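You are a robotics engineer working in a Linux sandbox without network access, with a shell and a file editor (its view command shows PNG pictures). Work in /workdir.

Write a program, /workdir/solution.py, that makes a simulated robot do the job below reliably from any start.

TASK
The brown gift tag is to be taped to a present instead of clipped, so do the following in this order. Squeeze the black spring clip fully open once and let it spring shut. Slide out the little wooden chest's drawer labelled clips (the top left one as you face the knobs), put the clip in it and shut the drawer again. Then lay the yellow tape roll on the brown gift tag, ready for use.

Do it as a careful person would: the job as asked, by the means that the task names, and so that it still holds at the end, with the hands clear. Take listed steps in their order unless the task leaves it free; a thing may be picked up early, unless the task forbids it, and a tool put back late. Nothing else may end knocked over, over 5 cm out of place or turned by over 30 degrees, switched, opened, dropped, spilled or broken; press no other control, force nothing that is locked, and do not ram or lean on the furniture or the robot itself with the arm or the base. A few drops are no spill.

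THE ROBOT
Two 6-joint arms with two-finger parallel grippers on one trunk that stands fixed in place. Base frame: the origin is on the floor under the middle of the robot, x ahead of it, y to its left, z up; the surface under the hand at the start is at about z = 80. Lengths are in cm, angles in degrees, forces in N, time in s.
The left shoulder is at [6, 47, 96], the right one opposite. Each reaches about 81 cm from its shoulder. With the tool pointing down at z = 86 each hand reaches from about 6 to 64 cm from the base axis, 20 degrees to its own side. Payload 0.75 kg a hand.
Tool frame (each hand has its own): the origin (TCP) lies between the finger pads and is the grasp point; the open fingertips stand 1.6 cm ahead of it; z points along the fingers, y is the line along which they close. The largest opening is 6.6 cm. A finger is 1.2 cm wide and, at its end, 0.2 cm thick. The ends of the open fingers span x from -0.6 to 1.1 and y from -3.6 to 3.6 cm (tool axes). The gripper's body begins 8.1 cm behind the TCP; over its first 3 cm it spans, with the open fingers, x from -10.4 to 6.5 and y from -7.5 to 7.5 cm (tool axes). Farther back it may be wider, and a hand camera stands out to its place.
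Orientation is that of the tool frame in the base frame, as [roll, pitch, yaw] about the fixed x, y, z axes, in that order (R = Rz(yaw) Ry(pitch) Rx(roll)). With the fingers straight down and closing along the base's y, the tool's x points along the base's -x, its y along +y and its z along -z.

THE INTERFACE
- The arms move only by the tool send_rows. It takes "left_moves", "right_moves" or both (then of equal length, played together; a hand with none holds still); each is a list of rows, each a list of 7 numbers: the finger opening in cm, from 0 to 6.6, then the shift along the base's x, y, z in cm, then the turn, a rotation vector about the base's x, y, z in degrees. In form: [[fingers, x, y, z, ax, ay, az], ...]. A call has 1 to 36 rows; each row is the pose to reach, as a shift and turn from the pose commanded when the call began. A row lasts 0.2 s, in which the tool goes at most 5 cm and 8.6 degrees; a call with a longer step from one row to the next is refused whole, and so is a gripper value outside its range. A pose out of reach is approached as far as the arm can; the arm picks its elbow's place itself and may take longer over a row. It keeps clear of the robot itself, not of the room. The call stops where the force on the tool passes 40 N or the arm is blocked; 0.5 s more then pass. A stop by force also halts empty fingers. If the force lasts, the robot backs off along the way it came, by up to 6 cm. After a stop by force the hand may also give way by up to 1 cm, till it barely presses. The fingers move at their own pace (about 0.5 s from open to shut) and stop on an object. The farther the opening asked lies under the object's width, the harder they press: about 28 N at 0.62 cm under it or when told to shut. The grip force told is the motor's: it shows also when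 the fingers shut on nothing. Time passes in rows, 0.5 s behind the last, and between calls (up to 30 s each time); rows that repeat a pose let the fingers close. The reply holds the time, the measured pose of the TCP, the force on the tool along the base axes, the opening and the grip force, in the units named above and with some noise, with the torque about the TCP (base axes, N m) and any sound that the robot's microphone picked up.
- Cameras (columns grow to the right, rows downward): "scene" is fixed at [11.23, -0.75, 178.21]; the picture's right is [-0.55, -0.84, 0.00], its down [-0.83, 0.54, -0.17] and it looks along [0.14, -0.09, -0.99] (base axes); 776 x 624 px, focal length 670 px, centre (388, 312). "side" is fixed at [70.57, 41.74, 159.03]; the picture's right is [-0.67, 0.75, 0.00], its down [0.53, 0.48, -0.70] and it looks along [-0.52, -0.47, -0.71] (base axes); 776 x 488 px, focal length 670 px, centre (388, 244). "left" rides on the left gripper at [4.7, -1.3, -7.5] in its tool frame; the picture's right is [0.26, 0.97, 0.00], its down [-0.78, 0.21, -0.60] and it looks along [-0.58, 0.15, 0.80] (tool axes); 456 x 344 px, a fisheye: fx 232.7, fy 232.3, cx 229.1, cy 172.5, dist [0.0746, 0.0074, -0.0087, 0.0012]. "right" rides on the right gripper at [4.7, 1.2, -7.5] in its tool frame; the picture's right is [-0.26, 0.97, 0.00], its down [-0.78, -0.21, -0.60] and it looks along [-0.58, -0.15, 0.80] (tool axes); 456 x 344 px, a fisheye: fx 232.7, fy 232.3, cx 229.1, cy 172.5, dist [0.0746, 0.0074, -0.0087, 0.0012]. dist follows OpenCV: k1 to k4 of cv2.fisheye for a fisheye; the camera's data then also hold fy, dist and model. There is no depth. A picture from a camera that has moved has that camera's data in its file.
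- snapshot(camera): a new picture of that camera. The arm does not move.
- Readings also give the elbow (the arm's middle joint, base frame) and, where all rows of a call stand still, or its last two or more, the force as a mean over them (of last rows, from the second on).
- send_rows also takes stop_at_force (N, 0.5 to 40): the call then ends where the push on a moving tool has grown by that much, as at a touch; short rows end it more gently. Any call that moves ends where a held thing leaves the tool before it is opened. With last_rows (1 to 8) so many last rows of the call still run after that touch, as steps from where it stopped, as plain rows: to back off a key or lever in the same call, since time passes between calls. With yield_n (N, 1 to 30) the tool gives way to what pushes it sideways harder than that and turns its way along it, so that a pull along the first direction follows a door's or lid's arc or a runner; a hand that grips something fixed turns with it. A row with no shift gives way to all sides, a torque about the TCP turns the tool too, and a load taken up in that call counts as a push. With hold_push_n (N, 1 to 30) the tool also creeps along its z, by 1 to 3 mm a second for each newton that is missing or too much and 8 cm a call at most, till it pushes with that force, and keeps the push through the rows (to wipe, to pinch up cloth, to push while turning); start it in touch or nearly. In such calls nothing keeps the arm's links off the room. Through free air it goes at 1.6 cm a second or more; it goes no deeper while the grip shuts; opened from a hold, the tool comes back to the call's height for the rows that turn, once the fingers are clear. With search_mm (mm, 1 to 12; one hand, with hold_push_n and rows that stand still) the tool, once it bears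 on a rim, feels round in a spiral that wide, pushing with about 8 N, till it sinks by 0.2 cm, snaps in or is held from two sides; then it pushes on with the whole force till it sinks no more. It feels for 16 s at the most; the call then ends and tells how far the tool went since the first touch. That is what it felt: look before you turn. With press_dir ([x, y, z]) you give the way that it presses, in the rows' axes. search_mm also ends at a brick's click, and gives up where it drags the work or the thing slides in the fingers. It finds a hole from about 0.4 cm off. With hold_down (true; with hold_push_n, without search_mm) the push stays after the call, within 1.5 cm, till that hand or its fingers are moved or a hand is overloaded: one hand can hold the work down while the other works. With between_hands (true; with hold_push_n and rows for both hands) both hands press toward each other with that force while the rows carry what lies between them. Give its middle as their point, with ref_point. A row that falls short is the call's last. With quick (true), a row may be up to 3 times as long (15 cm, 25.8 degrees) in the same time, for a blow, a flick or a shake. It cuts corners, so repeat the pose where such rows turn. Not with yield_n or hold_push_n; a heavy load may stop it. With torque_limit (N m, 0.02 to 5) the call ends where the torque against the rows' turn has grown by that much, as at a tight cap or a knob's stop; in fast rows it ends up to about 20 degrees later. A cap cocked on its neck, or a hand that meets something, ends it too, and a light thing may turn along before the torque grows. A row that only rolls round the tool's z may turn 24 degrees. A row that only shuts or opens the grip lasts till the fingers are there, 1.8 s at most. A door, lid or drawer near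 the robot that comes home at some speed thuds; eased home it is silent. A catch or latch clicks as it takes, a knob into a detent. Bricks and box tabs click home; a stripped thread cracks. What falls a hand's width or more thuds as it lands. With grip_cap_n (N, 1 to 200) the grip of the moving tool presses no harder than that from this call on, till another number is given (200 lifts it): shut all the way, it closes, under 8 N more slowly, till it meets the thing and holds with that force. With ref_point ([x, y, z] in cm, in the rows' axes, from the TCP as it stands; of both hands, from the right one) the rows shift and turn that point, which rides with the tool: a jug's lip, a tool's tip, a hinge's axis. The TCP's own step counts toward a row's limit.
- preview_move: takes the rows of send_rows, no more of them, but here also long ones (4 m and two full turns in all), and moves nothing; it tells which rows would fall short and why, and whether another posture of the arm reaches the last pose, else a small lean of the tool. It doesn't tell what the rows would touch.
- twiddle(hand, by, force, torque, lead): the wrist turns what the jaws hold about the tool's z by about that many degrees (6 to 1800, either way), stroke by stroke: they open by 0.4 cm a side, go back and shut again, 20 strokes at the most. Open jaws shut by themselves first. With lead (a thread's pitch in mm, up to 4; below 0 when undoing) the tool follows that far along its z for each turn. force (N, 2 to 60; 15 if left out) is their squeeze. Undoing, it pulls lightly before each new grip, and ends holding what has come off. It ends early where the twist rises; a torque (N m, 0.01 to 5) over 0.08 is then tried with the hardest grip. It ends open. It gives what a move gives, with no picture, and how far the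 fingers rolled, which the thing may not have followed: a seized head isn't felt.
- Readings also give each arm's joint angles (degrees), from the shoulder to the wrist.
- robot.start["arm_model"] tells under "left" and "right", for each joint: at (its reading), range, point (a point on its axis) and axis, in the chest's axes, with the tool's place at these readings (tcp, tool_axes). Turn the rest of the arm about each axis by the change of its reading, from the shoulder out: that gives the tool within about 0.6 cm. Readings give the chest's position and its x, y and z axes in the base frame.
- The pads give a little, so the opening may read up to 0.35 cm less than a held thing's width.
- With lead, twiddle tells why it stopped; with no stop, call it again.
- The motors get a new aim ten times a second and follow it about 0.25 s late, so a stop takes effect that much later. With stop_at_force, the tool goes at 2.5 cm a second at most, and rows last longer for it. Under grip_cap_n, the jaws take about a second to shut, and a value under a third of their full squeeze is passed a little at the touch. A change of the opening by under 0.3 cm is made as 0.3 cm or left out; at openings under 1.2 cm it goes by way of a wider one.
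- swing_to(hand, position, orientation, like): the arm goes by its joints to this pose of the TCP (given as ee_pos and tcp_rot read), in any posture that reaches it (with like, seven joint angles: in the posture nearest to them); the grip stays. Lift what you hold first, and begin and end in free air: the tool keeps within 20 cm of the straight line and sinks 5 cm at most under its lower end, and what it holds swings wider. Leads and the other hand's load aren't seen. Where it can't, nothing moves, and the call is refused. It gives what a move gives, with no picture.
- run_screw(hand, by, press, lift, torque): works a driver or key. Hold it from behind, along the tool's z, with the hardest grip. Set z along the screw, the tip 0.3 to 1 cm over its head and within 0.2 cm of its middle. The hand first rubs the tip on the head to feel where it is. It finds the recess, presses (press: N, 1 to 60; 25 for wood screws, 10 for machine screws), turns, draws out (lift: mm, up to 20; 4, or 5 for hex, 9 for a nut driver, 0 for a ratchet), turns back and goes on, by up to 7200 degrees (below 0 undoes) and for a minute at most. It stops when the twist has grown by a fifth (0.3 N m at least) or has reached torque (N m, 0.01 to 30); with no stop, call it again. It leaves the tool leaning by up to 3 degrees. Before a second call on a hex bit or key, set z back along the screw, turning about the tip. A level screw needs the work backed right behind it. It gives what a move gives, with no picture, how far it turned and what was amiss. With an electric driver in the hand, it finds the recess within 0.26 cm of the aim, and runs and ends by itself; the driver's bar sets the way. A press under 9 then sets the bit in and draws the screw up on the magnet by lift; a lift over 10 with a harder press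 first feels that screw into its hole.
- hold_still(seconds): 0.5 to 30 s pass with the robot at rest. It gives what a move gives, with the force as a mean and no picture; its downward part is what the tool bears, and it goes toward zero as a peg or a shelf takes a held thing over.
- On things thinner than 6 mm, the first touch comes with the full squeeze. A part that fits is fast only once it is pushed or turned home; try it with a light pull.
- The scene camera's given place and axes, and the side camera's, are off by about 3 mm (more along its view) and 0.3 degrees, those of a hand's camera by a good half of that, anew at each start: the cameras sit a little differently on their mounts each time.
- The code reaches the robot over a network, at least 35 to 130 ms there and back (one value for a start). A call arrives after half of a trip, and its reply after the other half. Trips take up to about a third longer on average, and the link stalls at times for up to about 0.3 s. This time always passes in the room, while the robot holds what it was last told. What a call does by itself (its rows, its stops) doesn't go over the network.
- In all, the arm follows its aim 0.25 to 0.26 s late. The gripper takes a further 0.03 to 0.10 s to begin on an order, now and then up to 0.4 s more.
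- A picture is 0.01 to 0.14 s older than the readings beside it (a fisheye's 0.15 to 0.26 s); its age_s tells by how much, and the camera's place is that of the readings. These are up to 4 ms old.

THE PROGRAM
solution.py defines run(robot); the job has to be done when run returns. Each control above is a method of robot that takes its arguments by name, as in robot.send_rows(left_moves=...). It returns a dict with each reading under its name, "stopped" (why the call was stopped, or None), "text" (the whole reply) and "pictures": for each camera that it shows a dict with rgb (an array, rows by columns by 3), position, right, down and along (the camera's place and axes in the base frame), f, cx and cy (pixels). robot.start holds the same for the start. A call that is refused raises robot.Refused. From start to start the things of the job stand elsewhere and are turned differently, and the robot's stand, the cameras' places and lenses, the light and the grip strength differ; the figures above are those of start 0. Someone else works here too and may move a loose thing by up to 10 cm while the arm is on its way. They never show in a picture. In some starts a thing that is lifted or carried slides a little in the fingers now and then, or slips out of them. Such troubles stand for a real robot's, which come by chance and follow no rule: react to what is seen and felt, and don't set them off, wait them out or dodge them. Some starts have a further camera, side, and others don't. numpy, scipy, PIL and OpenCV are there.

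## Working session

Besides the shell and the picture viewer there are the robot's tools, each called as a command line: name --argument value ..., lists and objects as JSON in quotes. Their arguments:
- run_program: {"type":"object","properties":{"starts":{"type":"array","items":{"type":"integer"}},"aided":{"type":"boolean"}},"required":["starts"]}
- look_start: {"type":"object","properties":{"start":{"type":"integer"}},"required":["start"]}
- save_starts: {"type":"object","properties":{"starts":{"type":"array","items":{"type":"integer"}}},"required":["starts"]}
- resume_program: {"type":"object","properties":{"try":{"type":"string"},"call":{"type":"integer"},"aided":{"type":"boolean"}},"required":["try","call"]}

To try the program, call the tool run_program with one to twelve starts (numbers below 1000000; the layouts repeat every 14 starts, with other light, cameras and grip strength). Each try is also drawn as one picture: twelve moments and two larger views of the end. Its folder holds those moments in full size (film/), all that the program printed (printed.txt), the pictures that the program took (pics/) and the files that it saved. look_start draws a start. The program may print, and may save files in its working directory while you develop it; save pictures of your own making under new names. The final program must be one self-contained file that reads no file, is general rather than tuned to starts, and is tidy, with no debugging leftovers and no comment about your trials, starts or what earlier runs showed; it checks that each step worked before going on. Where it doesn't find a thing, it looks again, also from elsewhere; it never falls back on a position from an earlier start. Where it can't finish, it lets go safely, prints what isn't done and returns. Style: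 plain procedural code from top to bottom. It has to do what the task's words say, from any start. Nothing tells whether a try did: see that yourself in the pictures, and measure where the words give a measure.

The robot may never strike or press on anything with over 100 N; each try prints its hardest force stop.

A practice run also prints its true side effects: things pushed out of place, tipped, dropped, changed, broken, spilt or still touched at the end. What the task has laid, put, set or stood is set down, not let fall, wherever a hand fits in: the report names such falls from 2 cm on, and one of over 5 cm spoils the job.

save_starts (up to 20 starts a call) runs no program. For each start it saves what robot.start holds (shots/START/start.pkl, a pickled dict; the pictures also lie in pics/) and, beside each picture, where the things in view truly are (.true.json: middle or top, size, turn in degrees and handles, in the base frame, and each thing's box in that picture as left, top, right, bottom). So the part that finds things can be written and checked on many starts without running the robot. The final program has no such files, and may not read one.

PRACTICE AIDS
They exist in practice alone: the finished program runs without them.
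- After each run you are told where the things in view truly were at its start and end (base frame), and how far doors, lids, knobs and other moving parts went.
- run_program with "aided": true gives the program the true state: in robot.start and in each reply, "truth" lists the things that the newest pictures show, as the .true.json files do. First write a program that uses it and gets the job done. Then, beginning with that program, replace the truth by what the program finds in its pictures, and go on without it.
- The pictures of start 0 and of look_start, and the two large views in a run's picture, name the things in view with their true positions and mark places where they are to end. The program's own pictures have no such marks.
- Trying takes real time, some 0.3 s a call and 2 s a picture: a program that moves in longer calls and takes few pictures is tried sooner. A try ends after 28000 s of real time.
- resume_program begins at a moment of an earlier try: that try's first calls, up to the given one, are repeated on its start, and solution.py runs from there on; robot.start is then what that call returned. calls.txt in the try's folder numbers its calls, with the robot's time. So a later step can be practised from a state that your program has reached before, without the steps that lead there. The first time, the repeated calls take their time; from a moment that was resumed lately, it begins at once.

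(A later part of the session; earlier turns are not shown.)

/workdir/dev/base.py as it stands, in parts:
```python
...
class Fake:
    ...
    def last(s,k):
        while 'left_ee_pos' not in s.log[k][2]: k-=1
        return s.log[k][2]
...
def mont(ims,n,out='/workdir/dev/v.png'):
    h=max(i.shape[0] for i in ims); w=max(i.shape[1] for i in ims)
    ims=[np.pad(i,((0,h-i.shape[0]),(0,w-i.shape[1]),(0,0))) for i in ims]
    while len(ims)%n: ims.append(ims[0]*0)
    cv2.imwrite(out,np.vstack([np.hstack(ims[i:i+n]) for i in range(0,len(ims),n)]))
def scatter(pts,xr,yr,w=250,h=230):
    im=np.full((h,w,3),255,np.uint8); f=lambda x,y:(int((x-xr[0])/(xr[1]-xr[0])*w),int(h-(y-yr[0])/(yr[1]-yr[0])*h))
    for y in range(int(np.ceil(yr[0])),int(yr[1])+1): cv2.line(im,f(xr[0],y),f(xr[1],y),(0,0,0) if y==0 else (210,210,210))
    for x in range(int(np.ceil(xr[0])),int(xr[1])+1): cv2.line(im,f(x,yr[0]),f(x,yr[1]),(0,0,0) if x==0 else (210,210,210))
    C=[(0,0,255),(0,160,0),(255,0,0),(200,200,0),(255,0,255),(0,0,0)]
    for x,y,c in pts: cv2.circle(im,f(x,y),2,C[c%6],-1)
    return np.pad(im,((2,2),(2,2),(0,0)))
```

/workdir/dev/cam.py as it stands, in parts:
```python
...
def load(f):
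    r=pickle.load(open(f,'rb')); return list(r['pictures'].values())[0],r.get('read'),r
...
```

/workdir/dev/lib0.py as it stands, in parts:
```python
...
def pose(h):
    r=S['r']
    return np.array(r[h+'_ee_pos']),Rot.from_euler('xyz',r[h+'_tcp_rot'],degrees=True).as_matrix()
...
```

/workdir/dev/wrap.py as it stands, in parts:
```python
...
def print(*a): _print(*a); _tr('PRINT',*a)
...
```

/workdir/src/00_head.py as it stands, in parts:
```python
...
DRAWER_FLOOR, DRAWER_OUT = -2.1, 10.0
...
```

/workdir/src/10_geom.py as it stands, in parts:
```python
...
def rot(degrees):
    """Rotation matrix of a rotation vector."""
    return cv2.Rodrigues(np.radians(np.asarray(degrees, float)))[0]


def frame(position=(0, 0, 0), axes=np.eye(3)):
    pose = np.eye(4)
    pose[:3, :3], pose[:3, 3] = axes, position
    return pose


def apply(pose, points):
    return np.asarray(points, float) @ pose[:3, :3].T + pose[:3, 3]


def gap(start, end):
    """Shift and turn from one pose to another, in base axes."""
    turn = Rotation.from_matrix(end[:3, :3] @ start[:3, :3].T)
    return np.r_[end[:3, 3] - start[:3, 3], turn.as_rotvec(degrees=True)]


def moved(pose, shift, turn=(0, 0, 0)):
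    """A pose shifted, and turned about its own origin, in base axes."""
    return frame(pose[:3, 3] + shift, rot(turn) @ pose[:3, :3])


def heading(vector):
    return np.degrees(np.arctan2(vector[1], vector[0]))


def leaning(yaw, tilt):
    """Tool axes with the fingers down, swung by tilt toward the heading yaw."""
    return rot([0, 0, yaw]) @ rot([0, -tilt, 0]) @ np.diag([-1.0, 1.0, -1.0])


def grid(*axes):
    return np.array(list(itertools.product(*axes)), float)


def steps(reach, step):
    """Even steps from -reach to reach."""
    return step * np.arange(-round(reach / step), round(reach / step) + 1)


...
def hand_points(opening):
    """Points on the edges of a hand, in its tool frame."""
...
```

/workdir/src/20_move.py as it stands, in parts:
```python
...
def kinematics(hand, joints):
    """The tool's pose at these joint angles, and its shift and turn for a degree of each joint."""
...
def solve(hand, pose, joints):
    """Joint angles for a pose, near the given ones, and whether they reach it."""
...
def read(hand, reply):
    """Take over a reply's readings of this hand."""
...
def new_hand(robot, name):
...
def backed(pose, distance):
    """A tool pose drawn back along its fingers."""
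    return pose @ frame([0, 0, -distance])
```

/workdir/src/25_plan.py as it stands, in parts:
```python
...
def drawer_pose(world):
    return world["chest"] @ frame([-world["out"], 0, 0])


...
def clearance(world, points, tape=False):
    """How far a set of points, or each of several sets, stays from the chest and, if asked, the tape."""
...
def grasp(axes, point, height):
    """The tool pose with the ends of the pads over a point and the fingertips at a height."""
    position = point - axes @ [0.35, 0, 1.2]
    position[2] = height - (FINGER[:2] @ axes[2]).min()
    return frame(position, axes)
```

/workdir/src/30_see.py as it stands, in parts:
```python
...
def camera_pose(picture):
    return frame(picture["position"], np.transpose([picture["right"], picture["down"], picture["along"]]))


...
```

run_program --starts '[20,21,22,23,24,25]'

```text
start 20: the program ran to its end; ended at 322 s after 196 calls; force stops 0; side effects: none; picture: runs/009_start20/film.png
truly, at the start (base frame, cm): spring clip jaw middle [34.1, 16.0, 81.2], turned to -0.0 degrees (shut 0.0, open 28.0); clips drawer middle [61.6, 0.8, 90.9], slid to 0.0 (shut 0.0, open 10.5); spring clip middle [34.1, 16.0, 80.6], turned -90.0 degrees; yellow paper tape roll middle [29.1, -11.6, 80.7], turned -164.0 degrees; kraft gift tag middle [34.0, 16.0, 80.0], turned -90.0 degrees; buttons drawer middle [61.6, -10.0, 90.9], slid to 0.0 (shut 0.0, open 10.5); thread drawer middle [61.6, -20.8, 90.9], slid to 0.0 (shut 0.0, open 10.5); scrap dish middle [57.5, 13.5, 81.5], turned -90.0 degrees
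truly, at the end (base frame, cm): spring clip jaw middle [34.2, 15.7, 81.2], turned to -0.0 degrees (shut 0.0, open 28.0); clips drawer middle [51.7, 0.7, 90.9], slid to 9.9 (shut 0.0, open 10.5); spring clip middle [34.2, 15.7, 80.6], turned -90.0 degrees; inside of the clips drawer top [53.7, 0.7, 89.1], turned -90.0 degrees; yellow paper tape roll middle [29.1, -11.6, 80.7], turned -164.0 degrees; kraft gift tag middle [34.0, 16.0, 80.0], turned -90.0 degrees; wiping cloth middle [39.3, -37.7, 80.3], its own corners [[28.6, -28.0, 80.4], [29.4, -47.7, 80.3], [49.3, -47.0, 80.3], [48.5, -27.3, 80.4]], 100% lying open; thread drawer middle [61.6, -20.8, 90.9], slid to 0.0 (shut 0.0, open 10.5); leaf card middle [63.0, 46.1, 80.2], turned -80.0 degrees
truly, parts that move: spring clip jaw turns from 0 (shut) to 28 (open) degrees: -0 at the start, -0 to 28 on the way, -0 at the end; clips drawer slides from 0 (shut) to 105 (open) mm: 0 at the start, 0 to 99 on the way, 99 at the end; buttons drawer slides from 0 (shut) to 105 (open) mm: 0 at the start, 0 to 0 on the way, 0 at the end; thread drawer slides from 0 (shut) to 105 (open) mm: 0 at the start, 0 to 0 on the way, 0 at the end; blocks drawer slides from 0 (shut) to 105 (open) mm: 0 at the start, 0 to 0 on the way, 0 at the end; magnets drawer slides from 0 (shut) to 105 (open) mm: 0 at the start, 0 to 0 on the way, 0 at the end; masks drawer slides from 0 (shut) to 105 (open) mm: 0 at the start, 0 to 0 on the way, 0 at the end; tweezers leg turns from 0 (shut) to 4 (open) degrees: -0 at the start, -0 to -0 on the way, -0 at the end
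While putting the clip into the drawer: the hand does not fit into the drawer.
While putting the clip into the drawer: the hand does not fit into the drawer.
While putting the clip into the drawer: the hand does not fit into the drawer.
While putting the clip into the drawer: the hand does not fit into the drawer.
While putting the clip into the drawer: the hand does not fit into the drawer.
Not done: putting the clip into the drawer, shutting the drawer, laying the tape on the tag.
cpu 13 s, 197 calls

start 21: the program ran to its end; ended at 260 s after 157 calls; force stops 0; side effects: none; picture: runs/009_start21/film.png
truly, at the start (base frame, cm): spring clip jaw middle [29.1, 26.0, 81.2], turned to -0.0 degrees (shut 0.0, open 28.0); clips drawer middle [56.6, 10.8, 90.9], slid to 0.0 (shut 0.0, open 10.5); spring clip middle [29.1, 26.0, 80.6], turned -90.0 degrees; yellow paper tape roll middle [43.9, -2.6, 80.7], turned 106.0 degrees; kraft gift tag middle [29.0, 26.0, 80.0], turned -90.0 degrees; wiping cloth middle [34.3, -27.7, 80.3], its own corners [[23.6, -18.0, 80.4], [24.4, -37.7, 80.3], [44.3, -37.0, 80.3], [43.5, -17.3, 80.4]], 100% lying open; scrap dish middle [52.5, 23.5, 81.5], turned -90.0 degrees; buttons drawer middle [56.6, 0.0, 90.9], slid to 0.0 (shut 0.0, open 10.5); blocks drawer middle [56.6, 10.8, 83.0], slid to 0.0 (shut 0.0, open 10.5)
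truly, at the end (base frame, cm): spring clip jaw middle [56.6, 10.0, 90.2], turned to -0.0 degrees (shut 0.0, open 28.0); clips drawer middle [56.5, 10.7, 90.9], slid to -0.0 (shut 0.0, open 10.5); spring clip middle [56.6, 10.0, 89.6], turned -105.0 degrees; yellow paper tape roll middle [28.9, 26.0, 80.8], turned 117.0 degrees; kraft gift tag middle [29.0, 26.0, 80.0], turned -90.0 degrees; wiping cloth middle [34.3, -27.7, 80.3], its own corners [[23.6, -18.0, 80.4], [24.4, -37.7, 80.3], [44.3, -37.0, 80.3], [43.5, -17.3, 80.4]], 100% lying open; bent tweezers middle [57.7, 38.3, 81.0], turned 7.0 degrees; tweezers leg middle [57.3, 38.9, 80.7], turned to -0.0 degrees (shut 0.0, open 4.0); scrap dish middle [52.5, 23.5, 81.5], turned -90.0 degrees; beech leaf mask middle [58.4, 53.2, 80.2], turned -80.0 degrees; leaf card middle [58.0, 56.1, 80.2], turned -80.0 degrees; birch leaf mask middle [59.0, 57.2, 80.2], turned -80.0 degrees; woodgrain stamp middle [62.0, 33.2, 80.4], turned -87.0 degrees
truly, parts that move: spring clip jaw turns from 0 (shut) to 28 (open) degrees: -0 at the start, -0 to 28 on the way, -0 at the end; clips drawer slides from 0 (shut) to 105 (open) mm: 0 at the start, 0 to 104.1 on the way, -0 at the end; buttons drawer slides from 0 (shut) to 105 (open) mm: 0 at the start, 0 to 0 on the way, 0 at the end; blocks drawer slides from 0 (shut) to 105 (open) mm: 0 at the start, 0 to 0 on the way, 0 at the end; tweezers leg turns from 0 (shut) to 4 (open) degrees: -0 at the start, -0 to -0 on the way, -0 at the end; thread drawer slides from 0 (shut) to 105 (open) mm: 0 at the start, 0 to 0 on the way, 0 at the end; magnets drawer slides from 0 (shut) to 105 (open) mm: 0 at the start, 0 to 0 on the way, 0 at the end; masks drawer slides from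 0 (shut) to 105 (open) mm: 0 at the start, 0 to 0 on the way, 0 at the end
The job is done.
cpu 10 s, 158 calls

start 22: the program ran to its end; ended at 249 s after 152 calls; force stops 0; side effects: none; picture: runs/009_start22/film.png
truly, at the start (base frame, cm): spring clip jaw middle [29.1, 26.0, 81.2], turned to -0.0 degrees (shut 0.0, open 28.0); clips drawer middle [56.6, 10.8, 90.9], slid to 0.0 (shut 0.0, open 10.5); spring clip middle [29.1, 26.0, 80.6], turned -90.0 degrees; yellow paper tape roll middle [37.2, -5.9, 80.7], turned -154.0 degrees; kraft gift tag middle [29.0, 26.0, 80.0], turned -90.0 degrees; scrap dish middle [52.5, 23.5, 81.5], turned -90.0 degrees; wiping cloth middle [34.3, -27.7, 80.3], its own corners [[23.6, -18.0, 80.4], [24.4, -37.7, 80.3], [44.3, -37.0, 80.3], [43.5, -17.3, 80.4]], 100% lying open; bent tweezers middle [57.7, 38.3, 81.0], turned 7.0 degrees; tweezers leg middle [57.3, 38.9, 80.7], turned to -0.0 degrees (shut 0.0, open 4.0); blocks drawer middle [56.6, 10.8, 83.0], slid to 0.0 (shut 0.0, open 10.5); buttons drawer middle [56.6, 0.0, 90.9], slid to 0.0 (shut 0.0, open 10.5)
truly, at the end (base frame, cm): spring clip jaw middle [56.9, 11.0, 90.2], turned to -0.0 degrees (shut 0.0, open 28.0); clips drawer middle [56.6, 10.7, 90.9], slid to -0.0 (shut 0.0, open 10.5); spring clip middle [56.9, 11.0, 89.6], turned -75.0 degrees; yellow paper tape roll middle [29.0, 26.0, 80.8], turned -148.0 degrees; kraft gift tag middle [29.0, 26.0, 80.0], turned -90.0 degrees; wiping cloth middle [34.3, -27.7, 80.3], its own corners [[23.6, -18.0, 80.4], [24.4, -37.7, 80.3], [44.3, -37.0, 80.3], [43.5, -17.3, 80.4]], 100% lying open; bent tweezers middle [57.7, 38.3, 81.0], turned 7.0 degrees; tweezers leg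 middle [57.3, 38.9, 80.7], turned to -0.0 degrees (shut 0.0, open 4.0); scrap dish middle [52.5, 23.5, 81.5], turned -90.0 degrees; leaf card middle [58.0, 56.1, 80.2], turned -80.0 degrees; woodgrain stamp middle [62.0, 33.2, 80.4], turned -87.0 degrees
truly, parts that move: spring clip jaw turns from 0 (shut) to 28 (open) degrees: -0 at the start, -0 to 28 on the way, -0 at the end; clips drawer slides from 0 (shut) to 105 (open) mm: 0 at the start, 0 to 102.1 on the way, -0 at the end; tweezers leg turns from 0 (shut) to 4 (open) degrees: -0 at the start, -0 to -0 on the way, -0 at the end; blocks drawer slides from 0 (shut) to 105 (open) mm: 0 at the start, 0 to 0.1 on the way, 0.1 at the end; buttons drawer slides from 0 (shut) to 105 (open) mm: 0 at the start, 0 to 0.1 on the way, 0.1 at the end; thread drawer slides from 0 (shut) to 105 (open) mm: 0 at the start, 0 to 0.1 on the way, 0.1 at the end; magnets drawer slides from 0 (shut) to 105 (open) mm: 0 at the start, 0 to 0.1 on the way, 0.1 at the end; masks drawer slides from 0 (shut) to 105 (open) mm: 0 at the start, 0 to 0.1 on the way, 0.1 at the end
The job is done.
cpu 10 s, 153 calls

start 23: the program ran to its end; ended at 254 s after 158 calls; force stops 0; side effects: none; picture: runs/009_start23/film.png
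truly, at the start (base frame, cm): spring clip jaw middle [34.1, 26.0, 81.2], turned to -0.0 degrees (shut 0.0, open 28.0); clips drawer middle [61.6, 10.8, 90.9], slid to 0.0 (shut 0.0, open 10.5); spring clip middle [34.1, 26.0, 80.6], turned -90.0 degrees; yellow paper tape roll middle [43.3, -0.3, 80.7], turned -104.0 degrees; kraft gift tag middle [34.0, 26.0, 80.0], turned -90.0 degrees; wiping cloth middle [39.3, -27.7, 80.3], its own corners [[28.6, -18.0, 80.4], [29.4, -37.7, 80.3], [49.3, -37.0, 80.3], [48.5, -17.3, 80.4]], 100% lying open; scrap dish middle [57.5, 23.5, 81.5], turned -90.0 degrees
truly, at the end (base frame, cm): spring clip jaw middle [62.0, 10.4, 90.2], turned to -0.0 degrees (shut 0.0, open 28.0); clips drawer middle [61.6, 10.8, 90.9], slid to -0.0 (shut 0.0, open 10.5); yellow paper tape roll middle [34.1, 26.0, 80.8], turned -93.0 degrees; kraft gift tag middle [34.0, 26.0, 80.0], turned -90.0 degrees; wiping cloth middle [39.3, -27.7, 80.3], its own corners [[28.6, -18.0, 80.4], [29.4, -37.7, 80.3], [49.3, -37.0, 80.3], [48.5, -17.3, 80.4]], 100% lying open; bent tweezers middle [62.7, 38.3, 81.0], turned 7.0 degrees; scrap dish middle [57.5, 23.5, 81.5], turned -90.0 degrees; tweezers leg middle [62.3, 38.9, 80.7], turned to -0.0 degrees (shut 0.0, open 4.0)
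truly, parts that move: spring clip jaw turns from 0 (shut) to 28 (open) degrees: -0 at the start, -0 to 28 on the way, -0 at the end; clips drawer slides from 0 (shut) to 105 (open) mm: 0 at the start, 0 to 103.1 on the way, -0 at the end; tweezers leg turns from 0 (shut) to 4 (open) degrees: -0 at the start, -0 to -0 on the way, -0 at the end; buttons drawer slides from 0 (shut) to 105 (open) mm: 0 at the start, 0 to 0 on the way, 0 at the end; thread drawer slides from 0 (shut) to 105 (open) mm: 0 at the start, 0 to 0 on the way, 0 at the end; magnets drawer slides from 0 (shut) to 105 (open) mm: 0 at the start, 0 to 0 on the way, 0 at the end; masks drawer slides from 0 (shut) to 105 (open) mm: 0 at the start, 0 to 0 on the way, 0 at the end; blocks drawer slides from 0 (shut) to 105 (open) mm: 0 at the start, 0 to 0 on the way, 0 at the end
The job is done.
cpu 10 s, 159 calls

start 24: the program ran to its end; ended at 249 s after 155 calls; force stops 0; side effects: none; picture: runs/009_start24/film.png
truly, at the start (base frame, cm): spring clip jaw middle [29.1, 21.0, 81.2], turned to -0.0 degrees (shut 0.0, open 28.0); clips drawer middle [56.6, 5.8, 90.9], slid to 0.0 (shut 0.0, open 10.5); spring clip middle [29.1, 21.0, 80.6], turned -90.0 degrees; yellow paper tape roll middle [44.4, -9.5, 80.7], turned 138.0 degrees; kraft gift tag middle [29.0, 21.0, 80.0], turned -90.0 degrees; wiping cloth middle [34.3, -32.7, 80.3], its own corners [[23.6, -23.0, 80.4], [24.4, -42.7, 80.3], [44.3, -42.0, 80.3], [43.5, -22.3, 80.4]], 100% lying open; scrap dish middle [52.5, 18.5, 81.5], turned -90.0 degrees
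truly, at the end (base frame, cm): spring clip jaw middle [57.0, 6.1, 90.2], turned to -0.0 degrees (shut 0.0, open 28.0); clips drawer middle [56.6, 5.8, 90.9], slid to -0.0 (shut 0.0, open 10.5); spring clip middle [57.0, 6.1, 89.6], turned -90.0 degrees; yellow paper tape roll middle [28.9, 20.5, 80.8], turned 148.0 degrees; kraft gift tag middle [29.0, 20.5, 80.0], turned -90.0 degrees; wiping cloth middle [34.3, -32.7, 80.3], its own corners [[23.6, -23.0, 80.4], [24.4, -42.7, 80.3], [44.3, -42.0, 80.3], [43.5, -22.3, 80.4]], 100% lying open; bent tweezers middle [57.7, 33.3, 81.0], turned 7.0 degrees; tweezers leg middle [57.3, 33.9, 80.7], turned to -0.0 degrees (shut 0.0, open 4.0); beech leaf mask middle [58.4, 48.2, 80.2], turned -80.0 degrees; leaf card middle [58.0, 51.1, 80.2], turned -80.0 degrees; scrap dish middle [52.5, 18.5, 81.5], turned -90.0 degrees; birch leaf mask middle [59.0, 52.2, 80.2], turned -80.0 degrees; thread drawer middle [56.6, -15.7, 90.9], slid to 0.0 (shut 0.0, open 10.5)
truly, parts that move: spring clip jaw turns from 0 (shut) to 28 (open) degrees: -0 at the start, -0 to 28 on the way, -0 at the end; clips drawer slides from 0 (shut) to 105 (open) mm: 0 at the start, 0 to 105 on the way, -0 at the end; tweezers leg turns from 0 (shut) to 4 (open) degrees: -0 at the start, -0 to -0 on the way, -0 at the end; buttons drawer slides from 0 (shut) to 105 (open) mm: 0 at the start, 0 to 0 on the way, 0 at the end; thread drawer slides from 0 (shut) to 105 (open) mm: 0 at the start, 0 to 0 on the way, 0 at the end; magnets drawer slides from 0 (shut) to 105 (open) mm: 0 at the start, 0 to 0 on the way, 0 at the end; masks drawer slides from 0 (shut) to 105 (open) mm: 0 at the start, 0 to 0 on the way, 0 at the end; blocks drawer slides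 from 0 (shut) to 105 (open) mm: 0 at the start, 0 to 0.1 on the way, 0.1 at the end
The job is done.
cpu 10 s, 156 calls

start 25: the program ran to its end; ended at 286 s after 174 calls; force stops 0; side effects: none; picture: runs/009_start25/film.png
truly, at the start (base frame, cm): spring clip jaw middle [29.1, 16.0, 81.2], turned to -0.0 degrees (shut 0.0, open 28.0); clips drawer middle [56.6, 0.8, 90.9], slid to 0.0 (shut 0.0, open 10.5); spring clip middle [29.1, 16.0, 80.6], turned -90.0 degrees; yellow paper tape roll middle [23.8, -6.9, 80.7], turned 12.0 degrees; kraft gift tag middle [29.0, 16.0, 80.0], turned -90.0 degrees; wiping cloth middle [34.3, -37.7, 80.3], its own corners [[23.6, -28.0, 80.4], [24.4, -47.7, 80.3], [44.3, -47.0, 80.3], [43.5, -27.3, 80.4]], 100% lying open; scrap dish middle [52.5, 13.5, 81.5], turned -90.0 degrees; thread drawer middle [56.6, -20.8, 90.9], slid to 0.0 (shut 0.0, open 10.5)
truly, at the end (base frame, cm): spring clip jaw middle [58.3, 1.1, 90.2], turned to -0.0 degrees (shut 0.0, open 28.0); clips drawer middle [56.5, 0.8, 90.9], slid to -0.0 (shut 0.0, open 10.5); spring clip middle [58.3, 1.1, 89.6], turned -134.0 degrees; yellow paper tape roll middle [28.7, 16.3, 80.8], turned 23.0 degrees; kraft gift tag middle [29.0, 16.3, 80.0], turned -90.0 degrees; wiping cloth middle [34.3, -37.7, 80.3], its own corners [[23.6, -28.0, 80.4], [24.4, -47.7, 80.3], [44.3, -47.0, 80.3], [43.5, -27.3, 80.4]], 100% lying open; big acorn mask middle [52.2, 47.5, 80.2], turned -80.0 degrees; slim acorn mask middle [54.7, 46.8, 80.2], turned -80.0 degrees; round acorn mask middle [55.9, 45.1, 80.2], turned -80.0 degrees; thread drawer middle [56.5, -20.8, 90.9], slid to 0.0 (shut 0.0, open 10.5); leaf card middle [58.0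, 46.1, 80.2], turned -80.0 degrees; beech leaf mask middle [58.4, 43.2, 80.2], turned -80.0 degrees; bent tweezers middle [57.7, 28.3, 81.0], turned 7.0 degrees; tweezers leg middle [57.3, 28.9, 80.7], turned to -0.0 degrees (shut 0.0, open 4.0); birch leaf mask middle [59.0, 47.2, 80.2], turned -80.0 degrees; maple leaf mask middle [62.6, 44.8, 80.2], turned -80.0 degrees
truly, parts that move: spring clip jaw turns from 0 (shut) to 28 (open) degrees: -0 at the start, -0 to 28 on the way, -0 at the end; clips drawer slides from 0 (shut) to 105 (open) mm: 0 at the start, 0 to 103.3 on the way, -0 at the end; thread drawer slides from 0 (shut) to 105 (open) mm: 0 at the start, 0 to 0 on the way, 0 at the end; tweezers leg turns from 0 (shut) to 4 (open) degrees: -0 at the start, -0 to -0 on the way, -0 at the end; buttons drawer slides from 0 (shut) to 105 (open) mm: 0 at the start, 0 to 0 on the way, 0 at the end; blocks drawer slides from 0 (shut) to 105 (open) mm: 0 at the start, 0 to 0.1 on the way, 0.1 at the end; magnets drawer slides from 0 (shut) to 105 (open) mm: 0 at the start, 0 to 0 on the way, 0 at the end; masks drawer slides from 0 (shut) to 105 (open) mm: 0 at the start, 0 to 0 on the way, 0 at the end
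While putting the clip into the drawer: the left hand has no clear way.
The job is done.
cpu 12 s, 175 calls
```

```bash
cd /workdir; for s in 20 21 22 23 24 25; do echo == $s; cut -c1-150 runs/009_start$s/trace.txt | sed 's/  */ /g' | grep -E "in drawer|STOPPED|move lower left to \[[45]|fit stow_clip clip 0|PRINT|chest" | cut -c1-130 | head -14; done
cat > dev/lagfit.py <<'E'
exec(open('/workdir/dev/base.py').read())
# lag of each joint behind its command, against the gravity arm
D=[]
for run in sys.argv[1:]:
    r=Fake(run)
    for name in ('left','right'):
        h=new_hand(r,name); C=h['read'].copy(); qc=h['joints'].copy(); 
        for i in range(1,len(r.log)):
            n,k,rep=r.log[i]
            if n!='send_rows' or name+'_moves' not in k: continue
            q0=h['joints'].copy(); st=np.array(k[name+'_moves'][-1][1:]); read(h,rep); C=moved(C,st[:3],st[3:])
            if rep.get('stopped'): C=h['read'].copy(); qc=h['joints'].copy(); continue
            qn,ok=solve(h,C,h['joints'])
            P,S=kinematics(h,h['joints'])
            D.append((run,name,i,qn-h['joints'],h['joints']-q0,h['joints'].copy(),P[:3,3]-h['pivots'][1],rep['where'][-3:],qn-qc)); qc=qn
pickle.dump(D,open('/workdir/dev/lag.pkl','wb'))
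for d in D[:70]:
    if d[1]=='left': print(d[2],'lag',d[3],'moved',d[4].round(1),'r %.0f'%norm(d[6][:2]))
E
python dev/lagfit.py runs/009_start2[0-5] | head -50
```

```text
== 20
 10 chest [55.15 0.57 91.2 0. 0. -0.35] [ 0. 0.07 -0.18 -1.11 -0.88 1.85]
 20 chest [54.73 0.85 91.2 0. 0. 0.14] [-0.82 -0.07 -0.16 1.17 0.63 -1.73]
 60 STOPPED ['squeeze_clip', 'free_hands', 'lower', 'move', 'send'] stopped in row 5 (left hand): the force on the tool changed by
 96 PRINT While putting the clip into the drawer: the hand does not fit into the drawer.
119 PRINT While putting the clip into the drawer: the hand does not fit into the drawer.
140 PRINT While putting the clip into the drawer: the hand does not fit into the drawer.
165 PRINT While putting the clip into the drawer: the hand does not fit into the drawer.
187 PRINT While putting the clip into the drawer: the hand does not fit into the drawer.
196 PRINT Not done: putting the clip into the drawer, shutting the drawer, laying the tape on the tag.
== 21
 10 chest [49.31 9.99 91.2 0. 0. -1.09] [ 0. -0.08 0.08 -2. 3.22 -1.04]
 20 chest [49.25 10.05 91.2 0. 0. -1.02] [ 0.11 0.16 0.04 0.46 0.19 -0.35]
 93 in drawer [45.87 9.62 91.01] [ 0.08 -0.02 -1. ] room 0.6077765070969976
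106 STOPPED ['stow_clip', 'lower', 'move', 'send'] stopped in row 5 (left hand): the force on the tool changed by as much as was a
106 move lower left to [45.87 9.62 91.01] miss [ 0.03 -0.02 0.01 -0.3 -0.06 -0.08] F [2.2, -2.8, 0.4]
108 move lower left to [46.05 9.81 98.98] miss [ 0.02 -0.31 0.36 -0.34 -0.11 0.15] F [-13.9, 13.5, -8.2]
111 fit stow_clip clip 0.96 [ 46.08 9.64 88.95 -0.42 -0.24 -16.13]
157 PRINT The job is done.
== 22
 10 chest [50.53 11.32 91.2 0. 0. -0.02] [ 0. -0.03 -0.42 1.73 -2.88 -2.39]
 20 chest [50.06 11.47 91.2 0. 0. 0.45] [-0.89 0.17 0.07 -1.01 0.66 -0.54]
 91 in drawer [47.19 11.91 91.03] [ 0.08 0.02 -1. ] room 0.6010320665993198
103 move lower left to [47.19 11.91 91.03] miss [-0.04 -0.05 -0.15 -0.15 -0. 0.01] F [2.9, -2.1, 6.5]
105 move lower left to [47.14 11.82 98.89] miss [ 0.03 -0.06 -0.18 -0.01 0.42 -0.02] F [-17.8, 17.4, -7.6]
109 fit stow_clip clip 0.86 [47.12 11.89 89.07 0.06 0. 15.67]
152 PRINT The job is done.
== 23
 10 chest [54.3 11.11 91.2 0. 0. 0.09] [-0. 0.01 -0.21 0.43 0.47 -3.36]
 20 chest [54.91 10.71 91.2 0. 0. -0.49] [ 0.86 0.22 -0.22 -2.56 -0.88 -1.58]
 95 in drawer [51.79 10.75 91.52] [ 0.26 0. -0.97] room 0.47230953796529196
106 move lower left to [51.79 10.75 91.52] miss [-0.14 -0.06 0.05 -0.22 0.11 0.03] F [1.0, -1.4, 1.2]
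108 move lower left to [51.67 10.71 99.49] miss [-0.07 -0.16 0.83 -0.66 0.18 -0.17] F [-23.0, 18.9, -9.8]
111 fit stow_clip clip 0.64 [ 51.86 10.56 90.01 178.56 -1.1 22.31]
158 PRINT The job is done.
== 24
 10 chest [48.29 7.67 91.2 0. 0. 2.1 ] [ 0. 0.25 -0.2 3.72 -0.56 -1.97]
 20 chest [49.71 6.13 91.2 0. 0. 0.45] [-1.39 -0.62 0.63 2.47 0.35 -2.13]
 66 STOPPED ['squeeze_clip', 'free_hands', 'lower', 'move', 'send'] stopped in row 5 (left hand): the force on the tool changed by
 97 in drawer [46.13 6.15 91.28] [ 0.26 0. -0.97] room 0.3942849747144751
109 move lower left to [46.13 6.15 91.28] miss [ 0.22 0.25 0.08 0.19 -0.37 0.53] F [2.6, -3.8, 6.3]
111 move lower left to [46.27 6.4 99.04] miss [-0.04 -0.11 -0.44 0.24 0.53 -0.47] F [-13.4, 16.3, -8.1]
114 fit stow_clip clip 0.97 [46.59 6.41 89.13 -0.09 -0.16 1.31]
155 PRINT The job is done.
== 25
 10 chest [50.7 0.05 91.2 0. 0. -0.53] [-0. 0.42 -0.34 -3.51 -1.22 0.94]
 20 chest [49.56 1.04 91.2 0. 0. 0.79] [-1.3 -0. -0.45 1.85 2.07 1.1 ]
 57 STOPPED ['squeeze_clip', 'free_hands', 'lower', 'move', 'send'] stopped in row 5 (left hand): the force on the tool changed by
 92 in drawer [48. 1.53 91.3 ] [ 0.24 -0.24 -0.94] room -0.077358775695469
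 92 PRINT While putting the clip into the drawer: the left hand has no clear way.
114 in drawer [48. 1.53 91.27] [ 0.24 -0.24 -0.94] room -0.10367193427754984
124 STOPPED ['stow_clip', 'lower', 'move', 'send'] stopped in row 3 (left hand): the force on the tool changed by as much as was a
124 move lower left to [48. 1.53 91.27] miss [-0.08 -0.07 0.75 -0.01 -0.09 -0.28] F [-14.5, 15.5, -6.2]
129 fit stow_clip clip 0.56 [ 47.52 2.4 90.76 -87.62 -17.26 14.95]
174 PRINT The job is done.
1 lag [ 1.05 -0.31  1.01 -0.6  -1.19  0.93] moved [-38.1 -32.7  45.6   0.6 -13.3 -38.2] r 22
12 lag [ 0.26  1.58 -1.09  0.06  0.58  0.31] moved [ 69.1  36.2  -8.2 -66.5 -36.9  86.5] r 49
15 lag [-0.08  1.36 -2.87  0.56  1.75 -0.62] moved [-14.3  27.6 -41.   20.6   7.5 -18.3] r 60
17 lag [ 0.11 -1.54 -0.12 -1.23 -0.22  1.05] moved [-10.7 -16.   22.   30.  -19.8 -50.6] r 56
19 lag [ 0.2   1.19 -2.15 -0.12  1.42  0.07] moved [ 10.7  11.9 -14.5 -23.3   5.5  34.8] r 61
21 lag [ 0.43 -0.53  0.34 -0.36 -0.17  0.39] moved [-52.2 -59.5  41.8  37.5  42.4 -48.7] r 23
23 lag [ 0.15  1.71 -1.75 -0.24 -0.14  0.27] moved [ 42.   35.3  -1.3 -10.8 -37.9  47.3] r 39
24 lag [-0.39  1.48 -1.67  0.38  0.49 -0.09] moved [-0.6  1.  -2.1  0.8  0.2 -1.2] r 40
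26 lag [-0.21  1.53 -1.15  0.43  0.41 -0.4 ] moved [-1.5  6.3  3.2 -1.5 -9.9  1.4] r 41
28 lag [-0.36  1.48 -1.32  0.52  0.62 -0.88] moved [-0.1  2.8  0.6 -0.2 -3.  -0.3] r 41
29 lag [-0.04  1.43 -1.33 -0.01  0.22  0.19] moved [-0.7  1.4  0.   0.4 -0.9 -0.3] r 41
30 lag [-0.02  1.28 -1.34  0.31  0.65 -0.25] moved [-0.   0.1  0.  -0.3 -0.4  0.4] r 41
31 lag [ 0.11 -0.8  -2.03 -0.02  1.27  0.08] moved [-0.1 -3.2 -1.4  1.8  5.5 -2.3] r 41
32 lag [ 0.06 -0.84 -1.19 -3.09  0.32  2.85] moved [ -6.2  -0.1   8.   90.4 -27.4 -79.3] r 49
33 lag [-0.5  -0.9  -1.12 -1.18  0.86  0.81] moved [-0.6 -0.  -0.  -2.6  1.2  0.7] r 49
34 lag [-0.41 -0.86 -1.12 -1.7   0.58  1.61] moved [-0.2 -0.1  0.1  3.   0.2 -2.5] r 49
54 lag [ 0.14 -0.44 -1.38  0.06  0.97 -0.05] moved [  6.8  -0.8  -7.7 -91.6  25.3  80.9] r 41
55 lag [ 0.22  1.32 -1.73 -0.19  0.85  0.5 ] moved [ 0.2 -0.1 -0.4  0.1  0.2  0.7] r 41
56 lag [ 0.01  1.48 -1.16  0.09  0.52 -0.1 ] moved [ 0.3  0.5  0.2 -0.5 -0.3  1.1] r 41
57 lag [-0.18  1.39 -0.72 -0.07  0.24 -0.11] moved [-0.   2.6  0.4 -0.2 -2.8  0.3] r 41
58 lag [-0.27  0.21 -1.05  0.11  0.48 -0.17] moved [-0.5 -0.   0.9 -0.4 -0.6  0.1] r 41
59 lag [ 0.22  0.13 -1.56  0.09  0.73 -0.17] moved [ 0.2  0.  -0.5  0.7  0.5 -0. ] r 41
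61 lag [-0.04  0.   -0.   -0.01  0.01  0.07] moved [ 0.  -0.   0.   0.  -0.  -0.1] r 41
62 lag [-0.02 -1.78  0.14  0.37 -0.27 -0.23] moved [-0.  -7.9 -5.7  2.2 14.2 -3.4] r 41
63 lag [-0.06 -1.68  0.29  0.38 -0.38 -0.24] moved [ 0.  -0.1 -0.1 -0.   0.1  0. ] r 41
64 lag [ 0.18 -0.26  0.2  -0.48  0.35  0.56] moved [  6.1  27.3 -49.5 -33.    6.2  13.5] r 63
65 lag [ 0.12 -0.23  0.06  0.18  0.49  0.57] moved [ 0.3  0.1 -0.7 -0.   1.6  0.1] r 63
67 lag [-0.06 -0.47  0.19  0.2  -0.02  0.36] moved [-4.   7.9 -6.3  0.6 -3.5 -2.2] r 66
68 lag [ 0.28 -1.65  0.03 -0.17  0.56  0.58] moved [ 0.3 -0.1  0.1  0.4 -0.5  0.5] r 66
69 lag [ 0.25 -1.72 -0.06 -0.53  1.13  0.3 ] moved [-0.  -0.  -0.  -0.5  0.5 -0.5] r 66
71 lag [ 0.23 -1.79  0.01  0.03  0.97  0.29] moved [ 0.   0.1 -0.1 -0.6  0.2  0. ] r 66
72 lag [ 0.07 -0.24 -0.24 -0.07  0.39  0.21] moved [-1.5  2.4 -2.5  1.6 -0.9 -0.6] r 66
73 lag [ 0.4  -0.54  0.47 -0.06  0.63  0.34] moved [ 0.3  1.  -1.5 -1.   0.4 -0.5] r 67
74 lag [ 0.25 -2.03  1.7  -0.14 -0.15  0.67] moved [ 0.1  0.1 -0.   1.1  0.1  0.3] r 67
75 lag [-0.01 -2.34  0.92 -0.42  0.19  0.56] moved [-0.3 -0.1  1.4 -0.8 -0.6 -0.6] r 66
76 lag [ 0.36 -2.44 -0.01 -0.28  0.67  1.02] moved [ 0.2 -0.1 -0.6  0.6  0.4  0.4] r 66
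77 lag [-0.13 -0.55  0.51 -0.19 -0.14  0.3 ] moved [-0.5  0.4 -2.  -0.2 -0.3 -0.2] r 67
78 lag [ 0.06 -0.51  0.33 -0.2   0.31  0.84] moved [-0.2 -0.   0.2  0.  -0.4 -0.5] r 67
79 lag [ 0.25 -1.78  0.84  0.49  0.22  0.17] moved [ 4.5 -8.1 15.7 -5.4 -2.3 10.6] r 64
80 lag [ 0.13 -1.67  0.39  0.85  0.46 -0.11] moved [ 3.2 -4.5  8.1 -1.4 -0.5  4.7] r 61
81 lag [ 0.39 -2.1   1.11  0.55  0.45  0.49] moved [ 1.1 -1.1  1.8 -0.2  0.3  1.4] r 60
82 lag [ 0.13 -2.02  0.99  0.24  0.26  0.44] moved [ 0.3 -0.1  0.1  0.3  0.2  0. ] r 60
83 lag [ 0.08 -2.89  0.69  0.51  0.69  0.09] moved [ 4.4 -5.4  2.9  1.2  5.7  0.6] r 58
84 lag [ 0.07 -2.5   0.05  0.61  0.77 -0.2 ] moved [ 0.  -0.4  0.6 -0.1 -0.1  0.3] r 57
86 lag [-0.41 -1.73  0.8   0.55 -0.33 -0.7 ] moved [-13.4 -22.4  31.4  37.2  -3.2 -25.8] r 41
87 lag [ 0.1   0.52  0.65  0.11 -0.3  -0.07] moved [-0.  -0.   1.6  0.4 -2.3 -1.5] r 41
88 lag [ 0.14  0.53 -0.18 -0.21  0.01  0.11] moved [ 0.1  1.2 -0.  -0.6 -0.3  1. ] r 41
90 lag [-0.44  0.28  0.93  0.02 -0.29 -0.3 ] moved [-1.   7.3  2.5 -1.3 -9.7  1.1] r 42
92 lag [-0.23  0.6   0.68  0.15 -0.53 -0.25] moved [-0.8  2.   1.2 -0.4 -3.1 -0. ] r 42
93 lag [ 0.37  0.58 -0.07  0.17 -0.08  0.27] moved [ 0.   0.3 -0.   0.6 -0.7 -0.5] r 42
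```

```bash
cd /workdir; cat > dev/reach.py <<'E'
exec(open('/workdir/dev/base.py').read())
r=Fake('runs/009_start20'); h=new_hand(r,'left'); print(h['pivots'],h['range'].tolist())
def elbow(pose):
    joints = np.array([h["zero"][0], 15, 90, 0, 70, 0.0])
    now, slope = kinematics(h, joints); sh = h["pivots"][0]
    joints[0] += slope[5, 0] * (heading(pose[:3, 3] - sh) - heading(now[:3, 3] - sh))
    now, slope = kinematics(h, joints); joints[5] = gap(now, pose)[3:] @ slope[3:, 5]
    j,ok=solve(h,pose,joints); return j[2] if ok else -1
for kx,ky in ((54.5,.8),(49.5,.8),(54.5,5.8)):
  w={'chest':frame([kx,ky,91.2]),'out':10.2}
  mid=apply(drawer_pose(w),[2.4+w['out']/2,0,DRAWER_FLOOR]); pts=hand_points(3.9)
  sh=grid(steps(3,.3),steps(2.4,.2),[0]); res=[]
  for yaw,tilt,side in grid([-30,-15,0,15],range(0,41,5),range(0,31,5)):
    ax=rot([-side,0,0])@leaning(yaw,tilt)
    if ax[1,2]>1e-6 and side: continue
    p=grasp(ax,mid,mid[2]+.3+1.6*np.sin(np.radians(side))); P=apply(p,pts)
    if elbow(moved(p,[-2,2,0]))<0: continue
    ro=clearance(w,P[P[:,2]<mid[2]+9]+sh[:,None]); b=np.argmax(ro); p=moved(p,sh[b])
    res.append((ro[b],yaw,tilt,side,*sh[b][:2],elbow(p),elbow(moved(p,[0,0,6])),elbow(backed(p,7)),elbow(moved(p,[0,0,10]))))
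  res=np.array(sorted(res,reverse=True)); print(kx,ky)
  print(res[res[:,6]>12][:5]); print(res[res[:,7]>22][:6])
E
python dev/reach.py
```

```text
[[  6.    47.01  91.21]
 [  6.    47.01  96.01]
 [ 12.31  39.57 125.  ]
 [ 24.6   25.08 131.23]
 [ 30.75  17.83 134.34]
 [ 30.68  17.9  123.87]] [[-175.0, 175.0], [-104.0, 70.0], [2.0, 178.0], [-175.0, 175.0], [-105.0, 126.0], [-175.0, 175.0]]
54.5 0.8
[[  0.27   0.    10.    20.    -1.2   -1.8   30.02  -1.    35.31  -1.  ]
 [  0.25 -15.    10.    15.    -1.5   -2.    18.65  -1.    24.56  -1.  ]
 [  0.2   15.    15.    25.     0.6   -1.8   32.14  -1.    40.89  -1.  ]
 [  0.2  -15.     5.    20.    -2.1   -2.2   18.99  -1.    23.29  -1.  ]
 [  0.18 -30.    15.    15.    -0.3   -2.2   34.64  -1.    42.84  -1.  ]]
[[  0.02 -15.    20.    15.     0.    -2.2   40.84  23.93  49.68  -1.  ]
 [  0.   -30.    20.    30.     0.3    0.    68.73  62.57  79.23  56.42]
 [ -0.01 -30.    15.    30.    -0.6    0.    64.78  57.81  73.56  50.73]
 [ -0.01 -30.    25.    30.     1.2    0.    72.14  66.66  84.25  61.23]
 [ -0.01 -15.     5.    30.    -2.7    0.2   56.25  47.09  60.58  36.97]
 [ -0.02 -30.    30.    20.     2.1    0.2   68.01  61.89  80.05  55.73]]
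49.5 0.8
[[  0.57 -30.     5.    10.    -0.6   -1.6   24.69  -1.    -1.    -1.  ]
 [  0.57 -30.     0.    15.    -1.2   -1.8   22.43  -1.    -1.    -1.  ]
 [  0.56  15.     5.    10.    -0.3   -0.6   20.59  -1.    -1.    -1.  ]
 [  0.53  15.    10.    10.     0.3   -0.4   29.3   -1.    15.37  -1.  ]
 [  0.5   15.     0.    15.    -0.9   -1.2   28.48  -1.    -1.    -1.  ]]
[[  0.43 -15.    10.    10.    -0.9   -1.4   41.37  22.77  39.43  -1.  ]
 [  0.4    0.     5.    15.    -1.8   -1.4   42.73  25.73  39.67  -1.  ]
 [  0.4   15.    15.    15.     0.9   -1.    41.15  22.49  41.05  -1.  ]
 [  0.37 -15.     5.    15.    -1.8   -1.8   42.49  25.33  40.29  -1.  ]
 [  0.36   0.    10.    15.    -1.2   -1.4   47.83  34.74  47.63  -1.  ]
 [  0.34   0.    15.    10.    -0.6   -1.    45.91  31.75  45.24  -1.  ]]
54.5 5.8
[[  0.57 -30.     5.    10.    -0.6   -1.6   24.02  -1.    -1.    -1.  ]
 [  0.57 -30.     0.    15.    -1.2   -1.8   17.96  -1.    -1.    -1.  ]
 [  0.56  15.     5.    10.    -0.3   -0.6   19.53  -1.    -1.    -1.  ]
 [  0.53  15.    10.    10.     0.3   -0.4   30.22  -1.    18.95  -1.  ]
 [  0.5   15.     0.    15.    -0.9   -1.2   24.5   -1.    -1.    -1.  ]]
[[  0.43 -15.    10.    10.    -0.9   -1.4   42.26  24.77  40.16  -1.  ]
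 [  0.4    0.     5.    15.    -1.8   -1.4   42.52  25.27  38.64  -1.  ]
 [  0.4   15.    15.    15.     0.9   -1.    42.04  24.52  42.21  -1.  ]
 [  0.37   0.    10.    10.    -1.2   -1.    42.02  24.04  38.34  -1.  ]
 [  0.37 -15.     5.    15.    -1.8   -1.8   42.26  24.83  39.14  -1.  ]
 [  0.36   0.    10.    15.    -1.2   -1.4   48.31  35.44  47.82  -1.  ]]
```

```bash
cd /workdir; cat > dev/lag2.py <<'E'
exec(open('/workdir/dev/base.py').read())
D=pickle.load(open('/workdir/dev/lag.pkl','rb'))
import collections
G=collections.defaultdict(list)
for d in D: G[d[0],d[1]].append(d)
pts=[[] for j in range(6)]
for n,((run,name),L) in enumerate(G.items()):
    if name!='left': continue
    out=[]
    for j in range(6):
        v=[]; last=None
        for a,b in zip(L,L[1:]):
            if abs(b[4]).max()>15: last=None; continue
            if abs(a[4][j])>.6 and abs(a[4]).max()<15: last=(np.sign(a[4][j]),a[3][j],a[2])
            if last and abs(b[4][j])>.6 and np.sign(b[4][j])!=last[0] and b[2]-last[2]<6:
                v.append((b[3][j]-last[1])*np.sign(b[4][j])/2); pts[j].append((norm(b[6][:2])/10,v[-1],n//2))
        out.append('%.2f(%d)'%(np.median(v) if v else np.nan,len(v)))
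    print(run,name,*out)
ims=[scatter(p,(2,7),(-.5,2)) for p in pts]
# response to small commands
for j in range(6):
    ims.append(scatter([(d[8][j],d[4][j],n//2) for n,L in enumerate(G.values()) for d in L if abs(d[4]).max()<4],(-3,3),(-2,2)))
mont(ims,6)
E
python dev/lag2.py
```

```text
runs/009_start20 left nan(0) 1.14(16) 0.26(20) 0.04(42) 0.19(25) 0.02(35)
runs/009_start21 left 0.04(2) 1.14(7) 0.43(11) 0.01(19) 0.08(13) 0.08(18)
runs/009_start22 left 0.16(2) 1.09(7) 0.29(16) 0.09(16) 0.12(19) 0.18(9)
runs/009_start23 left 0.11(2) 0.92(6) 0.31(9) 0.06(23) 0.06(21) 0.06(18)
runs/009_start24 left 0.09(2) 0.99(6) 0.14(11) 0.07(9) 0.16(12) 0.06(18)
runs/009_start25 left 0.20(1) 1.13(10) 0.28(15) 0.03(26) 0.14(22) 0.03(26)
```

View /workdir/dev/v.png

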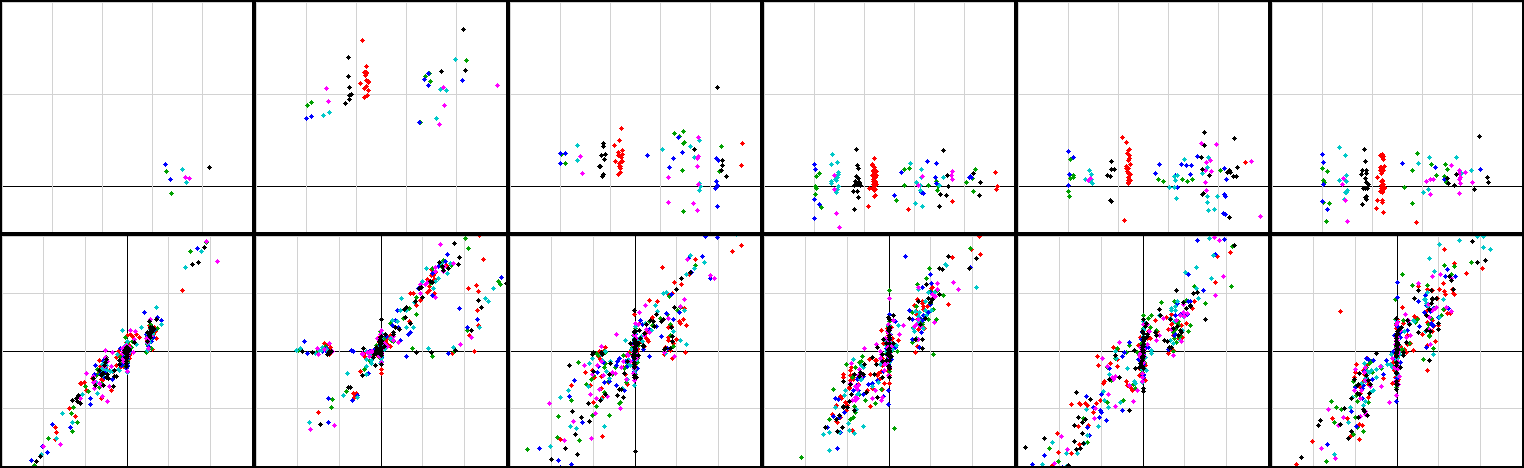

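```bash
cd /workdir; cat > dev/noise.py <<'E'
exec(open('/workdir/dev/base.py').read())
r=Fake('runs/009_start21'); h=new_hand(r,'right')
A=[];
for i in range(65,125):
    n,k,rep=r.log[i]
    if n!='send_rows': continue
    read(h,rep); A.append(np.r_[rep['right_ee_pos'],np.array(rep['right_tcp_rot'])%360,np.delete(rep['right_joint angles'],2),h['joints']])
A=np.array(A); np.set_printoptions(precision=3); print(A.std(0)); print(A[:4])
h=new_hand(r,'left')
for i in range(20,130):
    n,k,rep=r.log[i]
    if n=='send_rows': read(h,rep); last=rep
    elif k.get('camera')=='left':
        c=camera_pose(rep['pictures']['left'])@inv(h['mount']); q=np.delete(last['left_joint angles'],2)
        print(i,'cam-read',gap(h['read'],c),'cam-fk',gap(kinematics(h,q)[0],c))
print(r.log[0][2]['pictures']['left'])
E
python dev/noise.py
```

```text
[0.032 0.016 0.059 0.05  0.177 0.    0.    0.185 0.053 0.    0.061 0.038 0.025 0.164 0.077 0.027 0.081 0.027]
[[ 29.51  -40.8   110.51  175.7     3.4   180.8    11.8   -24.1   105.3     3.6    94.7    11.2    11.854 -24.101 105.303   3.59   94.672  11.3  ]
 [ 29.48  -40.81  110.53  175.7     3.4   180.8    11.8   -24.1   105.3     3.6    94.7    11.2    11.845 -24.153 105.305   3.591  94.723  11.294]
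 [ 29.48  -40.81  110.54  175.7     3.4   180.8    11.8   -24.1   105.3     3.6    94.7    11.2    11.845 -24.151 105.284   3.591  94.741  11.296]
 [ 29.48  -40.81  110.55  175.7     3.5   180.8    11.8   -24.2   105.3     3.6    94.7    11.2    11.862 -24.211 105.315   3.57   94.672  11.305]]Traceback (most recent call last):
  File "/workdir/dev/noise.py", line 14, in <module>
    c=camera_pose(rep['pictures']['left'])@inv(h['mount']); q=np.delete(last['left_joint angles'],2)
                                                                        ^^^^
NameError: name 'last' is not defined. Did you mean: 'list'?
```

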